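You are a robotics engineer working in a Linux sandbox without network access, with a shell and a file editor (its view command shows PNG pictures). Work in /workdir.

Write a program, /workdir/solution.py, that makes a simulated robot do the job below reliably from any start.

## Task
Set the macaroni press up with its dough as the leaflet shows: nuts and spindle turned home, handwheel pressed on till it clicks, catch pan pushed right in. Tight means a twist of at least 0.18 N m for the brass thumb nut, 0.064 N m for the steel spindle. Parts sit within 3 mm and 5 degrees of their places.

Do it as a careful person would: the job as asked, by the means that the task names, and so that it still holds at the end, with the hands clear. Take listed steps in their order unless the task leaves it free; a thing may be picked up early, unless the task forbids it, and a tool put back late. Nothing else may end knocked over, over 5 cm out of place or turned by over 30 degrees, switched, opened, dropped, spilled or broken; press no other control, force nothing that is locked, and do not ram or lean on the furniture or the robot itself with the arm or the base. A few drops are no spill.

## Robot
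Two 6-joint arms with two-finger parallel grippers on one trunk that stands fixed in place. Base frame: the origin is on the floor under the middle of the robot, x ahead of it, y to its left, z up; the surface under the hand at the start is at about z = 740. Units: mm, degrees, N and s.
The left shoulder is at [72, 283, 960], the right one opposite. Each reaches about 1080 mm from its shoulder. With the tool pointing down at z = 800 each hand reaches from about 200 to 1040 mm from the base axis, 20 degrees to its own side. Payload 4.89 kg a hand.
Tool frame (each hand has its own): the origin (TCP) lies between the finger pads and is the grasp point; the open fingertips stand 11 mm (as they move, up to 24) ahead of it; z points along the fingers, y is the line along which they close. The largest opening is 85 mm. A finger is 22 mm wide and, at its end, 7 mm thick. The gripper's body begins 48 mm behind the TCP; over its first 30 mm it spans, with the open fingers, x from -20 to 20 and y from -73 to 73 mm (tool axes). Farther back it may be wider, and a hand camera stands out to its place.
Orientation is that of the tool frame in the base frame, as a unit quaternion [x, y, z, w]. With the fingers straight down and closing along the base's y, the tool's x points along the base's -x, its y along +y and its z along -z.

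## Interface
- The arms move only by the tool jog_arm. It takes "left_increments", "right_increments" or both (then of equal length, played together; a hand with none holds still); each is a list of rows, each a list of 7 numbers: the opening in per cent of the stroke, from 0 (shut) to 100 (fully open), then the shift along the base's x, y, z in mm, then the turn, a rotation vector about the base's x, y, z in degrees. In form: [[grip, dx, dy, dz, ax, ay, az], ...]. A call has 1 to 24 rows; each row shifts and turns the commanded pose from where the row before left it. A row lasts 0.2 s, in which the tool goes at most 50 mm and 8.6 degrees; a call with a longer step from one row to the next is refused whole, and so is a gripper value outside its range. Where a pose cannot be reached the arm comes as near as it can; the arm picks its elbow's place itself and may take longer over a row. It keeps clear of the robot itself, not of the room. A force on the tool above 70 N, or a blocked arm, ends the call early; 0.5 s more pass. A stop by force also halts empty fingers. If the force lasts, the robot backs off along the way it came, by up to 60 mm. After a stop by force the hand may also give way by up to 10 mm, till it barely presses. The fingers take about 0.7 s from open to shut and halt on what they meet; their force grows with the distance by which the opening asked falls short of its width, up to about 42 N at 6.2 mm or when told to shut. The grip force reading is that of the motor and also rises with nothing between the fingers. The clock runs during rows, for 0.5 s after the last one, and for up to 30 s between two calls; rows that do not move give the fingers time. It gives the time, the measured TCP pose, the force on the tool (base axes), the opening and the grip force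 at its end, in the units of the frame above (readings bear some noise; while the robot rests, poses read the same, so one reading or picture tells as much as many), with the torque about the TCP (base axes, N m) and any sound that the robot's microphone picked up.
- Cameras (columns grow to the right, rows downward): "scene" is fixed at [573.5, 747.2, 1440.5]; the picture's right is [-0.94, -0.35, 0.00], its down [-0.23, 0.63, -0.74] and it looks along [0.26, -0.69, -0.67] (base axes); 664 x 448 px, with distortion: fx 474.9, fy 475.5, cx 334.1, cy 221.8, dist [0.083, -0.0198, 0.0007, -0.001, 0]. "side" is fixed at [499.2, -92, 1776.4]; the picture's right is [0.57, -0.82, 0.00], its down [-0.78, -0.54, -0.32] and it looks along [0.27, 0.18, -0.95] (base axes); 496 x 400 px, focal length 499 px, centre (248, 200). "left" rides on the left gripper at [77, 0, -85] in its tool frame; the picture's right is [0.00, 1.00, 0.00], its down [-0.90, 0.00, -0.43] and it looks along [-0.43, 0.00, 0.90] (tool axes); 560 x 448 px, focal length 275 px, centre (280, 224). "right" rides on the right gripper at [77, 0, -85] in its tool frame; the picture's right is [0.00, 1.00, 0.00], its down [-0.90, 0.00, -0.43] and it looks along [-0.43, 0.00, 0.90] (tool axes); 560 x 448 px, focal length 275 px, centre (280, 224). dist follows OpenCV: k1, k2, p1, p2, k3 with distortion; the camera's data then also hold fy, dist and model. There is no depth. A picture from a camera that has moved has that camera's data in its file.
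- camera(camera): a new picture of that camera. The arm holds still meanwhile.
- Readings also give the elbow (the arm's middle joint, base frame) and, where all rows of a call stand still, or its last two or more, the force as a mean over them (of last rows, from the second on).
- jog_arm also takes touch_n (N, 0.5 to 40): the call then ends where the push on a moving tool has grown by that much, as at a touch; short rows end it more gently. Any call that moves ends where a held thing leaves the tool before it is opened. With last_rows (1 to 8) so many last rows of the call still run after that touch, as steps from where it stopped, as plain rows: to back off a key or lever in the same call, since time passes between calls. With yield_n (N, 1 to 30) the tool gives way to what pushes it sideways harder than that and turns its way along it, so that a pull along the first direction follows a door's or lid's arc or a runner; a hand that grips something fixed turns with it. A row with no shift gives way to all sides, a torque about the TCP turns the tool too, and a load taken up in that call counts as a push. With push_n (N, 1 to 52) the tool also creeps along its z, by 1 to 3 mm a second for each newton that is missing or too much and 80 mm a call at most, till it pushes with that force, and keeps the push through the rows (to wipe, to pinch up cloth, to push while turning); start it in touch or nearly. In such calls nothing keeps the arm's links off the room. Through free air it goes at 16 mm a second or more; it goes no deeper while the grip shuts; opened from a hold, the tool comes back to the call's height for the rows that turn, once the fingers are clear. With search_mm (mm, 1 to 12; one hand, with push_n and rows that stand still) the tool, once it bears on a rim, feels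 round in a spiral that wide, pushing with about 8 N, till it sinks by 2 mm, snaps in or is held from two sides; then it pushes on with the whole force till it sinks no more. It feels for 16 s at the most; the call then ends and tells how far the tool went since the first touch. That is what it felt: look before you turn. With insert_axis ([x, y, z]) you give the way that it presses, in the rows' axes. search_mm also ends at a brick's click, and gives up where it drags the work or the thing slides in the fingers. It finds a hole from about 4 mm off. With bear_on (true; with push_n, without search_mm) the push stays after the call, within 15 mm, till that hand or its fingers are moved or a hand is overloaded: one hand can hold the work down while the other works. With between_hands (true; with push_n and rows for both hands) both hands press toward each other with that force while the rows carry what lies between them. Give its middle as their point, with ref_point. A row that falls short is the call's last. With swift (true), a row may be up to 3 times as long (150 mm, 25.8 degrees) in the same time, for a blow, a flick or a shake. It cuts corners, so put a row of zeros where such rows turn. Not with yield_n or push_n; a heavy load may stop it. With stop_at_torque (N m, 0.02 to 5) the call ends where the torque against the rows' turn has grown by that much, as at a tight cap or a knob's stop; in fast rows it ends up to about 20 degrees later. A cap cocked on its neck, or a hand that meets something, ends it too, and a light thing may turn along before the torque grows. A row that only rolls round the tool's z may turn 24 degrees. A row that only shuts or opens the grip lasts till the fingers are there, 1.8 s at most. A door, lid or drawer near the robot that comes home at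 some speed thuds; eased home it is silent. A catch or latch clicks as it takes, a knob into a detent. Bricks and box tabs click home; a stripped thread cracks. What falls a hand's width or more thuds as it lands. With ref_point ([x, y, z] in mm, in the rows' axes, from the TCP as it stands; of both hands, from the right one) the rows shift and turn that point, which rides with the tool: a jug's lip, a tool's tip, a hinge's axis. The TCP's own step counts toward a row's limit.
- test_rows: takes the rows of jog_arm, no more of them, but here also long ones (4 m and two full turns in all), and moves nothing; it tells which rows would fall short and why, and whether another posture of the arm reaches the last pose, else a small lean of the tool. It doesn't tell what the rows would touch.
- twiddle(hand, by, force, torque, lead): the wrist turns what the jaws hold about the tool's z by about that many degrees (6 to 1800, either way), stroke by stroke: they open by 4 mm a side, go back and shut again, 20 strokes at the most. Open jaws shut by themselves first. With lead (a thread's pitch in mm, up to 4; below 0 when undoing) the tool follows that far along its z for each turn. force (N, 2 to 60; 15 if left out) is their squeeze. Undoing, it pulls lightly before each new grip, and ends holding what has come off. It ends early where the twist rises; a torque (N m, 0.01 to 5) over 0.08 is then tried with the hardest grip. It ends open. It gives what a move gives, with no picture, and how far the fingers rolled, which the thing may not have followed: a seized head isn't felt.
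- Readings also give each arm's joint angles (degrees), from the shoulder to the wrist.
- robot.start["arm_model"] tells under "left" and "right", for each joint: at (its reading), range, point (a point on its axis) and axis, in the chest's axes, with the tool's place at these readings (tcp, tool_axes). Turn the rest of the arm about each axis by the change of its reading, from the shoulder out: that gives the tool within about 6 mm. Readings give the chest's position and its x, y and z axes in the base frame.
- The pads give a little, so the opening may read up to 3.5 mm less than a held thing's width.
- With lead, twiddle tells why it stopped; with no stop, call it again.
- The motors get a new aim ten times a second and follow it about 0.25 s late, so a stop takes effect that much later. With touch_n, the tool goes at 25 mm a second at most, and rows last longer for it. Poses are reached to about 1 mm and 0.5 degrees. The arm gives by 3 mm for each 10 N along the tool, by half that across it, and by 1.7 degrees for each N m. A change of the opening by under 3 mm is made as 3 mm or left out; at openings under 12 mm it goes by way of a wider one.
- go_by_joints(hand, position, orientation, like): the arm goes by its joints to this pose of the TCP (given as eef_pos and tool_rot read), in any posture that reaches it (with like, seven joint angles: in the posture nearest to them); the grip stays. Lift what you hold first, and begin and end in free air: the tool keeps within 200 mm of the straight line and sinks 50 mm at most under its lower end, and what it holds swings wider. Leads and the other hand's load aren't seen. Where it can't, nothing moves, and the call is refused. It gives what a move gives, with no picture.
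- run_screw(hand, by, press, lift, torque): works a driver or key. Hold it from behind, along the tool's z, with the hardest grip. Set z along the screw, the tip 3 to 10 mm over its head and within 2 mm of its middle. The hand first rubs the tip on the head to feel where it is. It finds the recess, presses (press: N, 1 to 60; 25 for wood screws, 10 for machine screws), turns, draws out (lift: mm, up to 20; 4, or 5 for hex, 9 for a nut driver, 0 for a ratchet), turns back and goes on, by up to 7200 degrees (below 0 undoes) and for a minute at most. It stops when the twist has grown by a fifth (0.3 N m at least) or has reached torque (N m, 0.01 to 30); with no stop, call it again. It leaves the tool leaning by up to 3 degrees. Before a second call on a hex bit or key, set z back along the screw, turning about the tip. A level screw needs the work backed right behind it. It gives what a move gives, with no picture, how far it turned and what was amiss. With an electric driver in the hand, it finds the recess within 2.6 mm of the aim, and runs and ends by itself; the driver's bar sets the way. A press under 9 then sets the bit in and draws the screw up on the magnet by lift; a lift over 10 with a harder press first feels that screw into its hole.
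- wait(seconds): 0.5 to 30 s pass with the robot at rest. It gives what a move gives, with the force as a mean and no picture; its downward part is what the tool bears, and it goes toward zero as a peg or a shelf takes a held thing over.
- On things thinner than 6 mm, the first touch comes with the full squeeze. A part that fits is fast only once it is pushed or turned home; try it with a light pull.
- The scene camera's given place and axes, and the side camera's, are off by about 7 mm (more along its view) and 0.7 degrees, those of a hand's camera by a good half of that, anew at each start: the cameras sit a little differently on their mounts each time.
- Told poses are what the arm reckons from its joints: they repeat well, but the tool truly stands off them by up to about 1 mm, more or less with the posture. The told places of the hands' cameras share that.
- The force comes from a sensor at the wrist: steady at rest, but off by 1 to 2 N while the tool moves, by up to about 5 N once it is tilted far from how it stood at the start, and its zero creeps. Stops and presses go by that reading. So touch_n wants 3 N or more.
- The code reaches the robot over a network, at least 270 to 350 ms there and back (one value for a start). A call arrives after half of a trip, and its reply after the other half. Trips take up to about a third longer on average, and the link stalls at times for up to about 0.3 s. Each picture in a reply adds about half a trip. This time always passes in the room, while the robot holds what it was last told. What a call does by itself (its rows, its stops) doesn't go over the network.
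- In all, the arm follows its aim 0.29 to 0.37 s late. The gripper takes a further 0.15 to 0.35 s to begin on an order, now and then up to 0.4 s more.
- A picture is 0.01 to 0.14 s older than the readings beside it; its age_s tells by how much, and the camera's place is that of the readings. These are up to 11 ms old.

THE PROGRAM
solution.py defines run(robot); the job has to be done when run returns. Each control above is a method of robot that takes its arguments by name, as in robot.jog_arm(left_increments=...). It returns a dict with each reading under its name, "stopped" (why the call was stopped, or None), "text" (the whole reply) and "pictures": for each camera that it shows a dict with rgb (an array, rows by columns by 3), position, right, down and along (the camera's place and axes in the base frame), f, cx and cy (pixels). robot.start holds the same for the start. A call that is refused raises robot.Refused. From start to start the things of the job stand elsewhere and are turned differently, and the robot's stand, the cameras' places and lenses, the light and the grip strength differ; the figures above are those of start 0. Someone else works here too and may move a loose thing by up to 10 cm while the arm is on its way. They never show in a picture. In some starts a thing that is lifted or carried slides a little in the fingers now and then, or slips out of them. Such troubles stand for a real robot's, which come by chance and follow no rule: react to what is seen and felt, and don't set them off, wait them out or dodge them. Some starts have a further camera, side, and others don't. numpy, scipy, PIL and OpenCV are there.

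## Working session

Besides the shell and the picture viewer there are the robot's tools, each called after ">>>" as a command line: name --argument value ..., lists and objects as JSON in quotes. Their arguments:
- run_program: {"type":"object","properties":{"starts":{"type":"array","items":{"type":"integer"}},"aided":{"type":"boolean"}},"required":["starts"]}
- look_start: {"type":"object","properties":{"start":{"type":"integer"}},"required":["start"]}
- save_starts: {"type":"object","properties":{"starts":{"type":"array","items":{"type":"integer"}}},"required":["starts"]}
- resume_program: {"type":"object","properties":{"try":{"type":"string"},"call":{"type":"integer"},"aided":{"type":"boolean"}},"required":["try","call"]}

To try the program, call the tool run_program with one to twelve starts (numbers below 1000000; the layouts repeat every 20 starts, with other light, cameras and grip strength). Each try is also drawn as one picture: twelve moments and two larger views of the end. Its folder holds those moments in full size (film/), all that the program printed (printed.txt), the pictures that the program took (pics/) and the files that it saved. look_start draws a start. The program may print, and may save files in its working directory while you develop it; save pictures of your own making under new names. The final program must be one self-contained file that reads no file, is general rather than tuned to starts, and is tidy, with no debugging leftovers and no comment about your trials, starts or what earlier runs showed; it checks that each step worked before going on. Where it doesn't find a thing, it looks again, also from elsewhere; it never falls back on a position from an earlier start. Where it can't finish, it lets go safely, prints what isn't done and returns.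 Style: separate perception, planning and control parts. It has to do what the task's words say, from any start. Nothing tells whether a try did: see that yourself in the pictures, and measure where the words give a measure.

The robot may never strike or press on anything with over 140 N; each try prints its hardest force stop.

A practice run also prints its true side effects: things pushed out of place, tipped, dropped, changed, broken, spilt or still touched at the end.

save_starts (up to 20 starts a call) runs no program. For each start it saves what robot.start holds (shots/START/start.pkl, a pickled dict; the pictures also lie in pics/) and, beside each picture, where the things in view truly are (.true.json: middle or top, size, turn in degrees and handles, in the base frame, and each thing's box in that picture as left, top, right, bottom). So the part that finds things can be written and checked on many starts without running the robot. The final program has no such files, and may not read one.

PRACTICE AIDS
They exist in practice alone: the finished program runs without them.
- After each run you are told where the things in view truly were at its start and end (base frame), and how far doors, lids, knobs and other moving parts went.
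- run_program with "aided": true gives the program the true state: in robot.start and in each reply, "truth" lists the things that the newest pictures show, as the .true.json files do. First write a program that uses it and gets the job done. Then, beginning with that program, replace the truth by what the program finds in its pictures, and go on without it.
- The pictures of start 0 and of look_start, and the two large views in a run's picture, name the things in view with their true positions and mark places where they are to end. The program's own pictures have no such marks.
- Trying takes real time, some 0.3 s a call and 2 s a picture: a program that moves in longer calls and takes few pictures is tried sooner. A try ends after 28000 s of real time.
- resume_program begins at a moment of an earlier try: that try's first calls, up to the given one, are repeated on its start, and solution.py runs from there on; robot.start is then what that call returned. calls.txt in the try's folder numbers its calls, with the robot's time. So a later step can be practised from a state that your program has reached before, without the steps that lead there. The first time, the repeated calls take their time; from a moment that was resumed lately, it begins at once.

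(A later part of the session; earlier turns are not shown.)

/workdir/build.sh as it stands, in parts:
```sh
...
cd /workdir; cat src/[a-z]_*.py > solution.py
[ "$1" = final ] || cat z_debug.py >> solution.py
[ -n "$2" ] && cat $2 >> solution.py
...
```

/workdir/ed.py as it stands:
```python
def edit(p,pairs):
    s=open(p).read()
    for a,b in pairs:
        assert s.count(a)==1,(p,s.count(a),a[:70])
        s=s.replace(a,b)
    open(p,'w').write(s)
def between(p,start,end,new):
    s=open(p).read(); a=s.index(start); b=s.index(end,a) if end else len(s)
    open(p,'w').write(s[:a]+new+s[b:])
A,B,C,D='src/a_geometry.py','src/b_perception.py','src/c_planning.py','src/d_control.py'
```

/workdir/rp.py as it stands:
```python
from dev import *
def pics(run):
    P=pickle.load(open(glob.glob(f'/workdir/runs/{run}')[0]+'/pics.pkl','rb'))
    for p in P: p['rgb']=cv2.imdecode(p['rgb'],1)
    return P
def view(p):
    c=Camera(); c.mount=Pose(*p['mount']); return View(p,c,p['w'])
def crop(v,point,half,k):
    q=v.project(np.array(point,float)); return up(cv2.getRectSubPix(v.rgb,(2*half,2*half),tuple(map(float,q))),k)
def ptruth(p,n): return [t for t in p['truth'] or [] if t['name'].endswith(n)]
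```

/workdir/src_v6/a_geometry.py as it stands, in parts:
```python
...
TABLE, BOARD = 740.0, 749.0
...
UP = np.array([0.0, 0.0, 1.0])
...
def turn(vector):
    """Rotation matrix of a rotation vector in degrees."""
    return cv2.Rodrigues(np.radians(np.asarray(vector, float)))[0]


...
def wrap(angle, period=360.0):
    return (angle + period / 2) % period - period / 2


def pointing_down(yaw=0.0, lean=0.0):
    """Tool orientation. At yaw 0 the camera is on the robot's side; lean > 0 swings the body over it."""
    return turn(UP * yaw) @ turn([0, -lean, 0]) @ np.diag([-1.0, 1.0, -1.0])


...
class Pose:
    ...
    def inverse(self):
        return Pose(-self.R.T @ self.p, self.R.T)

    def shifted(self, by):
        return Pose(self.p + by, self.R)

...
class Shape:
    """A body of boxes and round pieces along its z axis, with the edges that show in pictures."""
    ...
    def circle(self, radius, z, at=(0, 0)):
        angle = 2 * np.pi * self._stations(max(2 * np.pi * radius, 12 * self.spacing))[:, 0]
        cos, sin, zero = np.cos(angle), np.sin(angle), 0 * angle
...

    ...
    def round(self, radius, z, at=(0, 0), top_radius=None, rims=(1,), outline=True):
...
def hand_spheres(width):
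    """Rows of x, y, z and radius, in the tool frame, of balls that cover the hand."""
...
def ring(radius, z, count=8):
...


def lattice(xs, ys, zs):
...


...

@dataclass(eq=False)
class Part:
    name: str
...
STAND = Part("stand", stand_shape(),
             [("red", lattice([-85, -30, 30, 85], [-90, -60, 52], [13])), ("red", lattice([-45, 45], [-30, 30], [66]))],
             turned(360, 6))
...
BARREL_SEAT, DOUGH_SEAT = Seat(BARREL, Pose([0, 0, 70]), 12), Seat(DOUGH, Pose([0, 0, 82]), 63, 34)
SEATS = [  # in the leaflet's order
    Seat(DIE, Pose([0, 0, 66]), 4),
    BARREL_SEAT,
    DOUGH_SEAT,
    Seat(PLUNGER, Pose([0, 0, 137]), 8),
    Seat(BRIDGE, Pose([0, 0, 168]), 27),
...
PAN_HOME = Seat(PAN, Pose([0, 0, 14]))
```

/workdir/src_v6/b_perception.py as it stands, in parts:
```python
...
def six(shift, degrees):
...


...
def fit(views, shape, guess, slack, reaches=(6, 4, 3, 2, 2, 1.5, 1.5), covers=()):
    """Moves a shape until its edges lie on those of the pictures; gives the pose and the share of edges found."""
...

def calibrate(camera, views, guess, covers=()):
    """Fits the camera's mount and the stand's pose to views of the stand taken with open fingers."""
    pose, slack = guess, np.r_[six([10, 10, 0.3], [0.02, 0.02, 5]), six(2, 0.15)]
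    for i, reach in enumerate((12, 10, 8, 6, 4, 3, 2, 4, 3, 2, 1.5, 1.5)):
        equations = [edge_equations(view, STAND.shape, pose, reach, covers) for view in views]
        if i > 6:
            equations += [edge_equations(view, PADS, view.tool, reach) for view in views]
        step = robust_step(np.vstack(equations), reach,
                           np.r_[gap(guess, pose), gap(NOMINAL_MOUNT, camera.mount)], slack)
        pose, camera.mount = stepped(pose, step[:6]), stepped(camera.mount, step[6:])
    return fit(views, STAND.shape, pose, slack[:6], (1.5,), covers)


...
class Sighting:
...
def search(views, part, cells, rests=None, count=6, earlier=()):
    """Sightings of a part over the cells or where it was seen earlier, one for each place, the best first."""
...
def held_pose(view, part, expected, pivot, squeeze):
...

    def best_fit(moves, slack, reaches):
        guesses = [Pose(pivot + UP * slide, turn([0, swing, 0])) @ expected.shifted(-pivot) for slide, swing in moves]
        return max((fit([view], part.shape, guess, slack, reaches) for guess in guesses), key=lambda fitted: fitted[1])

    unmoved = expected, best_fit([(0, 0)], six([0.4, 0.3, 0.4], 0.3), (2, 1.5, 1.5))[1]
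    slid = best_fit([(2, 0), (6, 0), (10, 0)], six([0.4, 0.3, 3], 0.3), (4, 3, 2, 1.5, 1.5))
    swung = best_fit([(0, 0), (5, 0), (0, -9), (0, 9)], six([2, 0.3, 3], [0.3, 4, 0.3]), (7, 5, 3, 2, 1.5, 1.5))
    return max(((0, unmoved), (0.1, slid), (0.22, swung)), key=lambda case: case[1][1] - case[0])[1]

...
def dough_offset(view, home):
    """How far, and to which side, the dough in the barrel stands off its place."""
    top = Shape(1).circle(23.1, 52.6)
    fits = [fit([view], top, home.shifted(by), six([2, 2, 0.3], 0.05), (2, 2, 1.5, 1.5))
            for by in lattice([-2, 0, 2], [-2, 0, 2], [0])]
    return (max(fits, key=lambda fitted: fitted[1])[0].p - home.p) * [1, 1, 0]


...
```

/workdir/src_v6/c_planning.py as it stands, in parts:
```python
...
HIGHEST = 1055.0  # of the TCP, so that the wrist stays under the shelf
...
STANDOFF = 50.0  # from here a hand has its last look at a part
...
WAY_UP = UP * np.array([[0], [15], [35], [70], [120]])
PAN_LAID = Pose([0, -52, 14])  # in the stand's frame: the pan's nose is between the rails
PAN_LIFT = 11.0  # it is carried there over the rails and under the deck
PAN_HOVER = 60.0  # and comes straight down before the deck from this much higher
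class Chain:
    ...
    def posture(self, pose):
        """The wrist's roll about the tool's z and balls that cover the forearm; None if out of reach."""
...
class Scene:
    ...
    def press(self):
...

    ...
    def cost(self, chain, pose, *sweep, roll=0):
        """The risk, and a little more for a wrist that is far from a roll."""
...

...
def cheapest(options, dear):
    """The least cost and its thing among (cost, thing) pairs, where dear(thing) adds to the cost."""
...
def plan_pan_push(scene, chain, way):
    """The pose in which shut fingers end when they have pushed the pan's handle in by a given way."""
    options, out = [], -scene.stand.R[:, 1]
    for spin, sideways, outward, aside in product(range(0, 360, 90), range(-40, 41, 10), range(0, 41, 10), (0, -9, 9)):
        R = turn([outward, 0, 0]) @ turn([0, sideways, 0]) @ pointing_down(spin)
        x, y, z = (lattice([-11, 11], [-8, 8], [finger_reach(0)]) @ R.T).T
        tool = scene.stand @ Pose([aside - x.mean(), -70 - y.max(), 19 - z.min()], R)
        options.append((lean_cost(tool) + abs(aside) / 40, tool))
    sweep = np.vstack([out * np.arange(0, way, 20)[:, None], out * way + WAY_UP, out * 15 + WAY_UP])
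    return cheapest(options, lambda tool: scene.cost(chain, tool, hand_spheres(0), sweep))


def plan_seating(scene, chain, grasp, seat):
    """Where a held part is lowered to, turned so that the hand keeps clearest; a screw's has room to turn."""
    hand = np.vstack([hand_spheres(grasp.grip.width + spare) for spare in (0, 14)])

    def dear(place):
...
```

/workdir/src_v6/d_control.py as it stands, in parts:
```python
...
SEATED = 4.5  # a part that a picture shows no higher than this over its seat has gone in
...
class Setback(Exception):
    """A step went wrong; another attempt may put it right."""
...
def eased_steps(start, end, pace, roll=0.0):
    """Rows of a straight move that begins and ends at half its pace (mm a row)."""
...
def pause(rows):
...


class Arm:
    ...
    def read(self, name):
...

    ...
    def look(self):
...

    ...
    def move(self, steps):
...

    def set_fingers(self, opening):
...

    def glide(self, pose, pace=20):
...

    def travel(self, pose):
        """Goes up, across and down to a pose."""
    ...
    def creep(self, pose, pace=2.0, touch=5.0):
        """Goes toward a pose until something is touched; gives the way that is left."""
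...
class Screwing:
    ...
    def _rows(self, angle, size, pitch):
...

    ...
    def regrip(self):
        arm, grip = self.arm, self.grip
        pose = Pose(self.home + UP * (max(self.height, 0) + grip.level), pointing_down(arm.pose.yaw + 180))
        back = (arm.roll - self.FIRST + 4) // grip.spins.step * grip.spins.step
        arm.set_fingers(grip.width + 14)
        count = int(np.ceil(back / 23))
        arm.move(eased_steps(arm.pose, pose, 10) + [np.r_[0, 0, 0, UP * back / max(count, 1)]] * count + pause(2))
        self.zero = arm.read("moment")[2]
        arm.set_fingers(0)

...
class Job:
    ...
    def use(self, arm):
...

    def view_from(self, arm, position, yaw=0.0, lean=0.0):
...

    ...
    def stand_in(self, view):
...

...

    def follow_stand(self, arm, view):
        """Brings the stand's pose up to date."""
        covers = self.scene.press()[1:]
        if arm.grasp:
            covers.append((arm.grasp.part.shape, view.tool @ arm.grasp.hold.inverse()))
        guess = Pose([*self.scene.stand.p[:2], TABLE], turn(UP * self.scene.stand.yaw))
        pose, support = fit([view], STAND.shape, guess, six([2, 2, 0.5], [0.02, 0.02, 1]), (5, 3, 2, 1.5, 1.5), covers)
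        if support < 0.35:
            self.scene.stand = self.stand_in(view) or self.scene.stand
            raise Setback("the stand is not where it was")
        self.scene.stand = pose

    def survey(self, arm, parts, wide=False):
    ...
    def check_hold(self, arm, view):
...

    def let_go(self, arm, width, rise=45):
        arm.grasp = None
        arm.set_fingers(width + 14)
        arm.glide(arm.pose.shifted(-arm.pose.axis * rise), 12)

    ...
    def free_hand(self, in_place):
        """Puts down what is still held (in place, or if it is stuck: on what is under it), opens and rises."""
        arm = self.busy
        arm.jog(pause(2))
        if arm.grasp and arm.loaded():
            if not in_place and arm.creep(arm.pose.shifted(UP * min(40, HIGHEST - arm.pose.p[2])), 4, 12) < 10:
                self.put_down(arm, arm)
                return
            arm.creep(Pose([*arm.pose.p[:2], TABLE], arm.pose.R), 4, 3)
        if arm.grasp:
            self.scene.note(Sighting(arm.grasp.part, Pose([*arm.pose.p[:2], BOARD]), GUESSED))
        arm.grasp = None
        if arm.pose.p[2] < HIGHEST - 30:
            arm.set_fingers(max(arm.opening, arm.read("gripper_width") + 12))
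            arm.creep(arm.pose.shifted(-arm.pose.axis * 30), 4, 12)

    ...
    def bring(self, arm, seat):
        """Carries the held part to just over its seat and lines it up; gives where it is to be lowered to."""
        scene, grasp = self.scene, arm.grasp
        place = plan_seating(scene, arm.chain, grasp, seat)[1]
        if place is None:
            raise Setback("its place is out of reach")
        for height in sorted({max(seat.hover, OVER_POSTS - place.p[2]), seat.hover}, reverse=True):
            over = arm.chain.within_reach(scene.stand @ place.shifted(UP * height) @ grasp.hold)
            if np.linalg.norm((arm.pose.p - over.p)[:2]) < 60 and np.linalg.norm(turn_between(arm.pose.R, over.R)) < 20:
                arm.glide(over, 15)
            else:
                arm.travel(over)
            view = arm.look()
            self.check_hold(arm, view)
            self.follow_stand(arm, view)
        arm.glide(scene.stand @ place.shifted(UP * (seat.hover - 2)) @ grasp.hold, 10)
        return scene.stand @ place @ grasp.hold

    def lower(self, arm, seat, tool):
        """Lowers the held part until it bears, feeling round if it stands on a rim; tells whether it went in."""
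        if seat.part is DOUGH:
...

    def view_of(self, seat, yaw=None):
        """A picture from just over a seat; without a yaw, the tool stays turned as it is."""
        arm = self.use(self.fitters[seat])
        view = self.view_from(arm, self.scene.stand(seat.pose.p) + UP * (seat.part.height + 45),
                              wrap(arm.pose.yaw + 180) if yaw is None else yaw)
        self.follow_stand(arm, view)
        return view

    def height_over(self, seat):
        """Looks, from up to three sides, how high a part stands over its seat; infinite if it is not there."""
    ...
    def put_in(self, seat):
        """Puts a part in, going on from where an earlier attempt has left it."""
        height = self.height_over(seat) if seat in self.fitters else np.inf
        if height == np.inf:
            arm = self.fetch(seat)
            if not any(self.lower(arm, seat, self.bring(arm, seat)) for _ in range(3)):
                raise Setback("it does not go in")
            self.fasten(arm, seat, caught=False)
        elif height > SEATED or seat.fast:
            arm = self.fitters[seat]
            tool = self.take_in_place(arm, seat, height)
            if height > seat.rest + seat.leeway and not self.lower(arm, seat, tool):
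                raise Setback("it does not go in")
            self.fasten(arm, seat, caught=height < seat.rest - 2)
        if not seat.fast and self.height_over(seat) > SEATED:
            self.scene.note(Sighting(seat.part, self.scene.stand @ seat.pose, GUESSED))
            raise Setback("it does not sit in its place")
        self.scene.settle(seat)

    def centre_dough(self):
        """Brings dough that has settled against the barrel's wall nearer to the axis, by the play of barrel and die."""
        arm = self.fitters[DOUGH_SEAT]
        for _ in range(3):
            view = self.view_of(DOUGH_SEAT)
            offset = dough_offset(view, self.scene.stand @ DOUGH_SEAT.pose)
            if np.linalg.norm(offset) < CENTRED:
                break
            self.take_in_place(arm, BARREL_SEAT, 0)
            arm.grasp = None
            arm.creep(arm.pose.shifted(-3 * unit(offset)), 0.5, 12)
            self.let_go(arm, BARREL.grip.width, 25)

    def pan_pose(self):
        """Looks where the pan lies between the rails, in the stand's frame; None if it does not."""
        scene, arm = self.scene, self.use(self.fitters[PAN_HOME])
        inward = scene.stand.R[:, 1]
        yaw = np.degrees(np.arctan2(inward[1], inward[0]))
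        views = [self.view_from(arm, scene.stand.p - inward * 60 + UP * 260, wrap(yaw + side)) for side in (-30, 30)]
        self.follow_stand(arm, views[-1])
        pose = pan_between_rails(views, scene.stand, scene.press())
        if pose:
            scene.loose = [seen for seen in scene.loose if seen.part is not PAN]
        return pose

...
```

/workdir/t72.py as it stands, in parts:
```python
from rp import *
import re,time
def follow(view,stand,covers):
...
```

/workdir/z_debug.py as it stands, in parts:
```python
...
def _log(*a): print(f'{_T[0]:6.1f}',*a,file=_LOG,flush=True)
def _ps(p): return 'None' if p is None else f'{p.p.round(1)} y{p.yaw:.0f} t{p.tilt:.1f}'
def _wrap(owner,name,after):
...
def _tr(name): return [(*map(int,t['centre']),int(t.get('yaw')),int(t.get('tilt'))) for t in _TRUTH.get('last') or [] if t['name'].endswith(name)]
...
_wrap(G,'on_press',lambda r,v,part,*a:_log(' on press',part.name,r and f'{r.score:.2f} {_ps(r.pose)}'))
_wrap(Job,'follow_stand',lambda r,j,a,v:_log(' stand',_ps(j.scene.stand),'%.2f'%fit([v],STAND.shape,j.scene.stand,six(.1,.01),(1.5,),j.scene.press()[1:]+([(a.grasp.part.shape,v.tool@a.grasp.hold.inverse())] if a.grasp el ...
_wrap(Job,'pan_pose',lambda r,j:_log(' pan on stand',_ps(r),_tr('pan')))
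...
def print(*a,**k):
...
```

```bash
cd /workdir; sed -i 's/import re,time/import re,time,sys/' t72.py; OMP_NUM_THREADS=1 python t72.py 'runs/032_*'
```

```text
runs/032_start201 0.3s each 
   #24 0.57 0.48 d1.7 [597.7  -3.1 739.2] y-6.7 (was y-6.8) [([593.0, -23.0, 837.0], -7.0)]
   #32 0.72 0.55 d1.6 [597.6  -2.8 739. ] y-6.7 (was y-6.8) [([593.0, -23.0, 837.0], -7.0)]
   #38 0.68 0.60 d1.1 [597.4  -2.9 738.9] y-6.9 (was y-6.9) [([593.0, -23.0, 837.0], -7.0)]
runs/032_start203 0.3s each 
   #23 0.79 0.50 d1.3 [698.9  -8.7 739.6] y31.9 (was y31.0) [([708.0, -25.0, 837.0], 31.0)]
   #38 0.70 0.45 d4.0 [694.7  -9.9 739.9] y31.1 (was y31.0) [([708.0, -25.0, 837.0], 31.0)]
runs/032_start204 0.3s each 
   #26 0.51 0.43 d1.1 [672.7  40.8 740.1] y-97.4 (was y-96.6) [([653.0, 44.0, 837.0], -97.0)]
   #82 0.77 0.83 d4.2 [675.   40.5 739.1] y-96.8 (was y-96.8) [([652.0, 44.0, 837.0], -97.0)]
runs/032_start207 0.3s each 
   #73 0.74 0.77 d1.7 [604.8 -42.5 739.8] y-151.2 (was y-151.6) [([595.0, -27.0, 837.0], -151.0)]
   #74 0.74 0.77 d1.6 [604.7 -42.5 739.8] y-151.2 (was y-151.8) [([595.0, -27.0, 837.0], -151.0)]
   #78 0.72 0.74 d1.4 [604.3 -42.7 739.7] y-151.2 (was y-152.0) [([595.0, -27.0, 837.0], -151.0)]
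   #79 0.70 0.71 d1.5 [604.5 -42.8 739.7] y-151.1 (was y-152.0) [([595.0, -27.0, 837.0], -151.0)]
runs/032_start208 0.2s each 
   #22 0.76 0.82 d0.1 [682.4  16.9 739.8] y95.4 (was y95.3) [([702.0, 19.0, 837.0], 95.0)]
   #30 0.65 0.40 d2.7 [685.1  17.5 740.2] y97.7 (was y95.1) [([702.0, 19.0, 837.0], 95.0)]
   #53 0.52 0.45 d4.4 [681.9  11.9 739.8] y95.2 (was y95.4) [([702.0, 19.0, 837.0], 95.0)]
   #72 0.72 0.76 d1.3 [679.2  15.7 740.2] y96.3 (was y95.5) [([700.0, 20.0, 837.0], 96.0)]
runs/032_start210 0.2s each 
   #24 0.55 0.46 d1.6 [ 634.7 -106.2  738.5] y-179.5 (was y-179.6) [([632.0, -85.0, 837.0], -180.0)]
   #36 0.63 0.50 d1.4 [ 634.5 -106.2  738.9] y-179.6 (was y-179.7) [([632.0, -85.0, 837.0], -180.0)]
   #49 0.79 0.81 d2.7 [ 631.3 -107.   739.7] y-179.7 (was y-179.6) [([632.0, -85.0, 837.0], -180.0)]
   #50 0.74 0.82 d1.8 [ 631.1 -106.8  739.6] y-179.7 (was y-179.7) [([632.0, -85.0, 837.0], -180.0)]
runs/032_start213 0.2s each 
   #17 0.80 0.44 d5.7 [631.3  14.9 739.1] y-168.3 (was y-168.3) [([621.0, 33.0, 837.0], -168.0)]
   #18 0.71 0.39 d6.0 [631.6  14.6 739.2] y-168.6 (was y-168.3) [([621.0, 33.0, 837.0], -168.0)]
   #24 0.66 0.45 d1.3 [625.9  12.7 740.3] y-167.3 (was y-168.3) [([621.0, 33.0, 837.0], -168.0)]
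   #43 0.55 0.52 d2.9 [628.7  12.6 739.7] y-168.4 (was y-168.4) [([621.0, 33.0, 837.0], -168.0)]
   #66 0.82 0.82 d1.9 [625.4  15.4 739.2] y-168.0 (was y-167.9) [([621.0, 33.0, 837.0], -168.0)]
runs/032_start217 0.2s each 
   #59 0.63 0.66 d2.3 [710.5 -10.3 738.9] y11.8 (was y11.6) [([715.0, -31.0, 837.0], 12.0)]
runs/032_start218 0.2s each 
   #70 0.42 0.66 d5.3 [759.8  28.7 739.2] y7.3 (was y11.9) [([760.0, 19.0, 837.0], 8.0)]
runs/032_start219 0.2s each 
   #81 0.84 0.88 d3.9 [801.9 -82.8 739.4] y-86.4 (was y-86.5) [([780.0, -85.0, 837.0], -87.0)]
```

```bash
cd /workdir; cat > t73.py <<'EOF'
from rp import *
import re,time,sys,collections
rng=np.random.default_rng(0)
def follow(views,stand,covers):
    guess=Pose([*stand.p[:2],TABLE],turn(UP*stand.yaw))
    slack,reaches=six([2,2,0.5],[0.02,0.02,1]),(5,3,2,1.5,1.5)
    a=fit(views,STAND.shape,guess,slack,reaches,covers)
    moved=[guess@Pose(by,turn(UP*yaw)) for by in np.r_[ring(4,0,6),ring(9,0,10)] for yaw in (-3,3)]
    b=max((fit(views,STAND.shape,g,six([4,4,0.5],[0.02,0.02,3]),reaches,covers) for g in moved),key=lambda f:f[1])
    return a,b
R=collections.defaultdict(list)
for r in sorted(glob.glob(sys.argv[1])):
    L=open(r+'/log.txt').read().split('\n'); P=pics(r.split('/')[-1]); n=None
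    order=[]
    for l in L:
        if 'look #' in l: n=int(re.search(r'look #(\d+)',l).group(1))
        if re.match(r' *[\d.]+ +stand ',l): order.append(n)
    for n in order:
        p=P[n]
        if p['seated']<4: continue
        v=view(p); st=Pose(*p['stand']); views=[v]
        kind=(p['held'][0] if p['held'] else 'empty')+str(p['seated'])
        if not p['held'] and p['seated']>4: views=[view(P[n-1]),v]
        def cov(st):
            covers=[(seat.part.shape,st@seat.pose) for seat in SEATS[:max(5,p['seated'])]]
            if p['held']:
                part=[q.part for q in SEATS+[PAN_HOME] if q.part.name==p['held'][0]][0]
                covers.append((part.shape,v.tool@Pose(*p['held'][1:]).inverse()))
            return covers
        ref=fit(views,STAND.shape,st,six([2,2,0.5],[0.02,0.02,1]),(5,3,2,1.5,1.5),cov(st))
        g=ref[0]@Pose(turn(UP*rng.uniform(0,360))@[rng.uniform(4,9),0,0],turn(UP*rng.uniform(-4,4)))
        a,b=follow(views,g,cov(g))
        e=lambda q:np.linalg.norm((q[0].p-ref[0].p)[:2])
        R[kind].append((ref[1],e(a),a[1],e(b),b[1]))
for k,v in R.items():
    v=np.array(v); bad=v[:,1]>2
    print(k,len(v),'ref min %.2f'%v[:,0].min(),'narrow bad',bad.sum(),'their support',np.sort(v[bad,2]).round(2)[-5:],'wide bad',(v[:,3]>2).sum(),v[v[:,3]>2][:,3:].round(2).tolist())
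EOF
OMP_NUM_THREADS=1 python t73.py 'runs/032_*'
```

```text
bridge4 20 ref min 0.69 narrow bad 14 their support [0.66 0.72 0.81 0.81 0.83] wide bad 1 [[2.65, 0.78]]
empty4 10 ref min 0.67 narrow bad 7 their support [0.36 0.36 0.51 0.54 0.58] wide bad 0 []
nut5 20 ref min 0.64 narrow bad 10 their support [0.4  0.42 0.45 0.46 0.48] wide bad 0 []
nut6 20 ref min 0.65 narrow bad 14 their support [0.37 0.42 0.43 0.46 0.47] wide bad 0 []
pan7 3 ref min 0.42 narrow bad 3 their support [0.2  0.37 0.52] wide bad 2 [[2.43, 0.66], [3.95, 0.7]]
empty7 2 ref min 0.61 narrow bad 2 their support [0.36 0.52] wide bad 0 []
spindle7 18 ref min 0.70 narrow bad 10 their support [0.45 0.47 0.53 0.54 0.65] wide bad 0 []
handwheel8 9 ref min 0.68 narrow bad 7 their support [0.4  0.42 0.46 0.56 0.72] wide bad 0 []
empty9 21 ref min 0.60 narrow bad 13 their support [0.4  0.41 0.42 0.43 0.51] wide bad 0 []
pan9 5 ref min 0.72 narrow bad 5 their support [0.27 0.35 0.72 0.78 0.79] wide bad 2 [[4.22, 0.83], [3.87, 0.88]]
```

```bash
cd /workdir; cat > e80.py <<'EOF'
from ed import *
edit(B,[('''@dataclass(eq=False)
class Sighting:''','''def track_stand(views, earlier, covers):
    """The stand's pose near an earlier one and its support; it is taken to have slid only if that fits far better."""
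    guess, reaches = Pose([*earlier.p[:2], TABLE], turn(UP * earlier.yaw)), (5, 3, 2, 1.5, 1.5)
    unmoved = fit(views, STAND.shape, guess, six([2, 2, 0.5], [0.02, 0.02, 1]), reaches, covers)
    others = [guess @ Pose(by, turn(UP * yaw)) for by in np.r_[ring(4, 0, 6), ring(9, 0, 10)] for yaw in (-3, 3)]
    slid = best_fit(views, STAND.shape, others, six([4, 4, 0.5], [0.02, 0.02, 3]), reaches, covers)
    return slid if slid[1] > unmoved[1] + 0.1 else unmoved


@dataclass(eq=False)
class Sighting:'''),
('''def calibrate(camera, views, guess, covers=()):''','''def best_fit(views, shape, guesses, *terms):
    return max((fit(views, shape, guess, *terms) for guess in guesses), key=lambda fitted: fitted[1])


def calibrate(camera, views, guess, covers=()):'''),
('''    def best_fit(moves, slack, reaches):
        guesses = [Pose(pivot + UP * slide, turn([0, swing, 0])) @ expected.shifted(-pivot) for slide, swing in moves]
        return max((fit([view], part.shape, guess, slack, reaches) for guess in guesses), key=lambda fitted: fitted[1])

    unmoved = expected, best_fit([(0, 0)], six([0.4, 0.3, 0.4], 0.3), (2, 1.5, 1.5))[1]
    slid = best_fit([(2, 0), (6, 0), (10, 0)], six([0.4, 0.3, 3], 0.3), (4, 3, 2, 1.5, 1.5))
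    swung = best_fit([(0, 0), (5, 0), (0, -9), (0, 9)], six([2, 0.3, 3], [0.3, 4, 0.3]), (7, 5, 3, 2, 1.5, 1.5))
''','''    def after(moves, slack, reaches):
        guesses = [Pose(pivot + UP * slide, turn([0, swing, 0])) @ expected.shifted(-pivot) for slide, swing in moves]
        return best_fit([view], part.shape, guesses, slack, reaches)

    unmoved = expected, after([(0, 0)], six([0.4, 0.3, 0.4], 0.3), (2, 1.5, 1.5))[1]
    slid = after([(2, 0), (6, 0), (10, 0)], six([0.4, 0.3, 3], 0.3), (4, 3, 2, 1.5, 1.5))
    swung = after([(0, 0), (5, 0), (0, -9), (0, 9)], six([2, 0.3, 3], [0.3, 4, 0.3]), (7, 5, 3, 2, 1.5, 1.5))
'''),
('''    top = Shape(1).circle(23.1, 52.6)
    fits = [fit([view], top, home.shifted(by), six([2, 2, 0.3], 0.05), (2, 2, 1.5, 1.5))
            for by in lattice([-2, 0, 2], [-2, 0, 2], [0])]
    return (max(fits, key=lambda fitted: fitted[1])[0].p - home.p) * [1, 1, 0]
''','''    guesses = [home.shifted(by) for by in lattice([-2, 0, 2], [-2, 0, 2], [0])]
    pose = best_fit([view], Shape(1).circle(23.1, 52.6), guesses, six([2, 2, 0.3], 0.05), (2, 2, 1.5, 1.5))[0]
    return (pose.p - home.p) * [1, 1, 0]
''')])
edit(C,[('''    sweep = np.vstack([out * np.arange(0, way, 20)[:, None], out * way + WAY_UP, out * 15 + WAY_UP])
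    return cheapest(options, lambda tool: scene.cost(chain, tool, hand_spheres(0), sweep))
''','''    sweep = np.vstack([out * np.arange(0, way, 20)[:, None], out * way + WAY_UP, out * 15 + WAY_UP])

    def dear(tool):
        reached = all(chain.posture(tool.shifted(out * by + UP * STANDOFF)) for by in (15, way))
        return scene.cost(chain, tool, hand_spheres(0), sweep) if reached else np.inf

    return cheapest(options, dear)
''')])
edit(D,[('''        arm, grip = self.arm, self.grip
        pose = Pose(self.home + UP * (max(self.height, 0) + grip.level), pointing_down(arm.pose.yaw + 180))
        back = (arm.roll - self.FIRST + 4) // grip.spins.step * grip.spins.step
        arm.set_fingers(grip.width + 14)
        count = int(np.ceil(back / 23))
        arm.move(eased_steps(arm.pose, pose, 10) + [np.r_[0, 0, 0, UP * back / max(count, 1)]] * count + pause(2))
''','''        """Rolls back with open fingers and only then lines up, since until it moves the arm stays as it was pulled."""
        arm, grip = self.arm, self.grip
        back = (arm.roll - self.FIRST + 4) // grip.spins.step * grip.spins.step
        arm.set_fingers(grip.width + 14)
        arm.move(self._rows(-back, 23, 0) + pause(2))
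        arm.glide(Pose(self.home + UP * (max(self.height, 0) + grip.level), pointing_down(arm.pose.yaw + 180)), 10)
'''),
('''    def follow_stand(self, arm, view):
        """Brings the stand's pose up to date."""
        covers = self.scene.press()[1:]
        if arm.grasp:
            covers.append((arm.grasp.part.shape, view.tool @ arm.grasp.hold.inverse()))
        guess = Pose([*self.scene.stand.p[:2], TABLE], turn(UP * self.scene.stand.yaw))
        pose, support = fit([view], STAND.shape, guess, six([2, 2, 0.5], [0.02, 0.02, 1]), (5, 3, 2, 1.5, 1.5), covers)
        if support < 0.35:
            self.scene.stand = self.stand_in(view) or self.scene.stand
            raise Setback("the stand is not where it was")
        self.scene.stand = pose
''','''    def follow_stand(self, views, *covers):
        """Brings the stand's pose up to date; the covers are placed shapes that may hide it besides its parts."""
        pose, support = track_stand(views, self.scene.stand, [*self.scene.press()[1:], *covers])
        if support < 0.42:
            self.scene.stand = self.stand_in(views[-1]) or self.scene.stand
            raise Setback("the stand is not where it was")
        self.scene.stand = pose
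'''),
('''    def let_go(self, arm, width, rise=45):''','''    def check_hold_and_stand(self, arm):
        view = arm.look()
        self.check_hold(arm, view)
        self.follow_stand([view], (arm.grasp.part.shape, view.tool @ arm.grasp.hold.inverse()))

    def let_go(self, arm, width, rise=45):'''),
('''                arm.travel(over)
            view = arm.look()
            self.check_hold(arm, view)
            self.follow_stand(arm, view)
''','''                arm.travel(over)
            self.check_hold_and_stand(arm)
'''),
('''        view = arm.look()
        self.check_hold(arm, view)
        self.follow_stand(arm, view)
        arm.glide(scene.stand @ entry.shifted(UP * PAN_HOVER) @ grasp.hold, 10)
        for pose in (entry, PAN_LAID.shifted(UP * PAN_LIFT)):
            if arm.creep(scene.stand @ pose @ grasp.hold, 3) > 4:
                raise Setback("it meets the press")
''','''        self.check_hold_and_stand(arm)
        way = [scene.stand @ pose @ grasp.hold for pose in (entry.shifted(UP * PAN_HOVER), entry, PAN_LAID.shifted(UP * PAN_LIFT))]
        arm.glide(way[0], 10)
        for last, pose in zip(way, way[1:]):
            if arm.creep(pose, 3, 4) > 4:
                arm.creep(last, 3)
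                raise Setback("it meets the press")
'''),
('''    def view_of(self, seat, yaw=None):
        """A picture from just over a seat; without a yaw, the tool stays turned as it is."""
        arm = self.use(self.fitters[seat])
        view = self.view_from(arm, self.scene.stand(seat.pose.p) + UP * (seat.part.height + 45),
                              wrap(arm.pose.yaw + 180) if yaw is None else yaw)
        self.follow_stand(arm, view)
        return view
''','''    def view_of(self, seat, yaw=None, ahead=0):
        """A picture from just over a seat, or from ahead of it; without a yaw, the tool stays turned as it is."""
        arm, home = self.use(self.fitters[seat]), self.scene.stand @ seat.pose
        yaw = wrap(arm.pose.yaw + 180) if yaw is None else yaw
        view = self.view_from(arm, home.p + turn(UP * yaw) @ [ahead, 0, seat.part.height + 45], yaw)
        self.follow_stand([view], (seat.part.shape, home))
        return view
'''),
('''        if not seat.fast and self.height_over(seat) > SEATED:
''','''        if seat.fast:
            self.view_of(seat)  # the stand may have slid under the hand
        elif self.height_over(seat) > SEATED:
'''),
('''            view = self.view_of(DOUGH_SEAT)
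''','''            view = self.view_of(DOUGH_SEAT, ahead=60)  # the camera looks straight down the bore
'''),
('''        self.follow_stand(arm, views[-1])
''','''        self.follow_stand(views)
'''),
('''min(40, HIGHEST - arm.pose.p[2])), 4, 12) < 10:''','''min(40, HIGHEST - arm.pose.p[2])), 3) < 10:'''),
('''            arm.creep(arm.pose.shifted(-arm.pose.axis * 30), 4, 12)''','''            arm.creep(arm.pose.shifted(-arm.pose.axis * 30), 3, 6)'''),
])
edit('z_debug.py',[('''_wrap(Job,'follow_stand',lambda r,j,a,v:_log(' stand',_ps(j.scene.stand),'%.2f'%fit([v],STAND.shape,j.scene.stand,six(.1,.01),(1.5,),j.scene.press()[1:]+([(a.grasp.part.shape,v.tool@a.grasp.hold.inverse())] if a.grasp else []))[1]))''',
'''_wrap(G,'track_stand',lambda r,v,e,c:_log(' stand',_ps(r[0]),'moved %.1f'%np.linalg.norm((r[0].p-e.p)[:2]),_tr('stand'),'%.2f'%r[1]))''')])
EOF
python e80.py; cat build.sh x_c.py; grep -n "calibrate(" src/*
```

```text
#!/bin/bash
cd /workdir; cat src/[a-z]_*.py > solution.py
[ "$1" = final ] || cat z_debug.py >> solution.py
[ -n "$2" ] && cat $2 >> solution.py
python -m py_compile solution.py && echo built $(wc -l < solution.py)
CENTRED=1.9
src/b_perception.py:200:def calibrate(camera, views, guess, covers=()):
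src/d_control.py:233:    def calibrate(self, arm):
src/d_control.py:239:        self.scene.stand, support = calibrate(arm.camera, views, self.stand_in(views[1]) or self.scene.stand)
src/d_control.py:642:        self.calibrate(arm)
```

```bash
cd /workdir; grep -h -E "^ *[0-9.]+ +stand " runs/02[3-9]*/log.txt runs/03*/log.txt | awk '{print $NF}' | sort -n | head -30 | tr '\n' ' '; grep -h -E "^ *[0-9.]+ +stand " runs/02[3-9]*/log.txt runs/03*/log.txt | wc -l; sed -i 's/def calibrate(camera, views, guess, covers=()):/def calibrate(camera, views, guess):/; s/edge_equations(view, STAND.shape, pose, reach, covers) for view in views\]/edge_equations(view, STAND.shape, pose, reach) for view in views]/; s/return fit(views, STAND.shape, pose, slack\[:6\], (1.5,), covers)/return fit(views, STAND.shape, pose, slack[:6], (1.5,))/' src/b_perception.py; sed -n 196,225p src/b_perception.py; grep -n "support < 0.42" src/*
```

```text
0.42 0.44 0.46 0.48 0.48 0.50 0.50 0.51 0.52 0.52 0.52 0.52 0.53 0.53 0.53 0.53 0.54 0.54 0.54 0.55 0.55 0.55 0.55 0.55 0.55 0.56 0.57 0.57 0.57 0.57 858
def best_fit(views, shape, guesses, *terms):
    return max((fit(views, shape, guess, *terms) for guess in guesses), key=lambda fitted: fitted[1])


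def calibrate(camera, views, guess):
    """Fits the camera's mount and the stand's pose to views of the stand taken with open fingers."""
    pose, slack = guess, np.r_[six([10, 10, 0.3], [0.02, 0.02, 5]), six(2, 0.15)]
    for i, reach in enumerate((12, 10, 8, 6, 4, 3, 2, 4, 3, 2, 1.5, 1.5)):
        equations = [edge_equations(view, STAND.shape, pose, reach) for view in views]
        if i > 6:
            equations += [edge_equations(view, PADS, view.tool, reach) for view in views]
        step = robust_step(np.vstack(equations), reach,
                           np.r_[gap(guess, pose), gap(NOMINAL_MOUNT, camera.mount)], slack)
        pose, camera.mount = stepped(pose, step[:6]), stepped(camera.mount, step[6:])
    return fit(views, STAND.shape, pose, slack[:6], (1.5,))


def track_stand(views, earlier, covers):
    """The stand's pose near an earlier one and its support; it is taken to have slid only if that fits far better."""
    guess, reaches = Pose([*earlier.p[:2], TABLE], turn(UP * earlier.yaw)), (5, 3, 2, 1.5, 1.5)
    unmoved = fit(views, STAND.shape, guess, six([2, 2, 0.5], [0.02, 0.02, 1]), reaches, covers)
    others = [guess @ Pose(by, turn(UP * yaw)) for by in np.r_[ring(4, 0, 6), ring(9, 0, 10)] for yaw in (-3, 3)]
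    slid = best_fit(views, STAND.shape, others, six([4, 4, 0.5], [0.02, 0.02, 3]), reaches, covers)
    return slid if slid[1] > unmoved[1] + 0.1 else unmoved


@dataclass(eq=False)
class Sighting:
    part: Part
    pose: Pose
src/d_control.py:247:        if support < 0.42:
```

```bash
cd /workdir; ./build.sh; cat > t74.py <<'EOF'
from rp import *
import re,time,sys,collections
rng=np.random.default_rng(0)
R=collections.defaultdict(list)
for r in sorted(glob.glob(sys.argv[1])):
    L=open(r+'/log.txt').read().split('\n'); P=pics(r.split('/')[-1]); n=None
    order=[]
    for l in L:
        if 'look #' in l: n=int(re.search(r'look #(\d+)',l).group(1))
        if re.match(r' *[\d.]+ +stand ',l): order.append(n)
    for n in order:
        p=P[n]
        v=view(p); st=Pose(*p['stand']); views=[v]
        kind=(p['held'][0] if p['held'] else 'empty')+str(p['seated'])
        def cov(st):
            covers=[(seat.part.shape,st@seat.pose) for seat in SEATS[:p['seated']+(not p['held'])]]
            if p['held']:
                part=[q.part for q in SEATS+[PAN_HOME] if q.part.name==p['held'][0]][0]
                covers.append((part.shape,v.tool@Pose(*p['held'][1:]).inverse()))
            return covers
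        ref=fit(views,STAND.shape,st,six([2,2,0.5],[0.02,0.02,1]),(5,3,2,1.5,1.5),cov(st))
        g=ref[0]@Pose(turn(UP*rng.uniform(0,360))@[rng.uniform(30,100),0,0],turn(UP*rng.uniform(-10,10)))
        R[kind].append((ref[1],track_stand(views,g,cov(g))[1]))
for k,v in R.items():
    v=np.array(v)
    print(k,len(v),'true',np.sort(v[:,0]).round(2)[:4],'wrong',np.sort(v[:,1]).round(2)[::-1][:6])
EOF
OMP_NUM_THREADS=1 python t74.py 'runs/030_*'; grep -l "stand is not where" runs/*/log.txt
```

```text
built 1994
die0 20 true [0.68 0.68 0.7  0.74] wrong [0.27 0.24 0.2  0.19 0.18 0.15]
empty0 13 true [0.65 0.72 0.72 0.76] wrong [0.19 0.18 0.16 0.16 0.14 0.13]
barrel1 20 true [0.68 0.69 0.69 0.7 ] wrong [0.45 0.37 0.32 0.2  0.17 0.17]
empty1 13 true [0.68 0.69 0.72 0.75] wrong [0.4  0.18 0.18 0.17 0.16 0.16]
dough2 20 true [0.66 0.69 0.69 0.71] wrong [0.47 0.36 0.35 0.27 0.26 0.26]
empty2 13 true [0.67 0.69 0.72 0.76] wrong [0.3  0.25 0.2  0.15 0.15 0.15]
plunger3 20 true [0.64 0.66 0.71 0.71] wrong [0.39 0.36 0.26 0.23 0.22 0.18]
empty3 10 true [0.65 0.68 0.73 0.74] wrong [0.26 0.19 0.17 0.16 0.14 0.13]
bridge4 20 true [0.76 0.76 0.76 0.77] wrong [0.75 0.63 0.61 0.5  0.35 0.19]
empty4 10 true [0.67 0.68 0.7  0.74] wrong [0.27 0.24 0.2  0.13 0.12 0.11]
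nut5 20 true [0.56 0.57 0.63 0.63] wrong [0.39 0.36 0.32 0.3  0.21 0.19]
nut6 20 true [0.68 0.69 0.7  0.73] wrong [0.34 0.33 0.3  0.29 0.26 0.25]
spindle7 20 true [0.66 0.66 0.66 0.67] wrong [0.43 0.35 0.34 0.33 0.29 0.29]
handwheel8 10 true [0.66 0.71 0.72 0.73] wrong [0.39 0.39 0.36 0.34 0.23 0.18]
pan9 9 true [0.81 0.82 0.83 0.83] wrong [0.53 0.37 0.33 0.21 0.13 0.12]
empty9 20 true [0.62 0.67 0.68 0.7 ] wrong [0.34 0.27 0.26 0.22 0.19 0.19]
empty5 9 true [0.67 0.68 0.68 0.69] wrong [0.33 0.28 0.25 0.23 0.21 0.17]
empty6 3 true [0.7  0.73 0.77] wrong [0.22 0.21 0.14]
pan7 1 true [0.68] wrong [0.07]
empty7 1 true [0.63] wrong [0.13]
runs/026_start103/log.txt
runs/032_start218/log.txt
```

```bash
cd /workdir; sed -i 's/        if support < 0.42:$/        if support < 0.46:/' src/d_control.py; ./build.sh debug x_c.py
```

```text
built 1995
```

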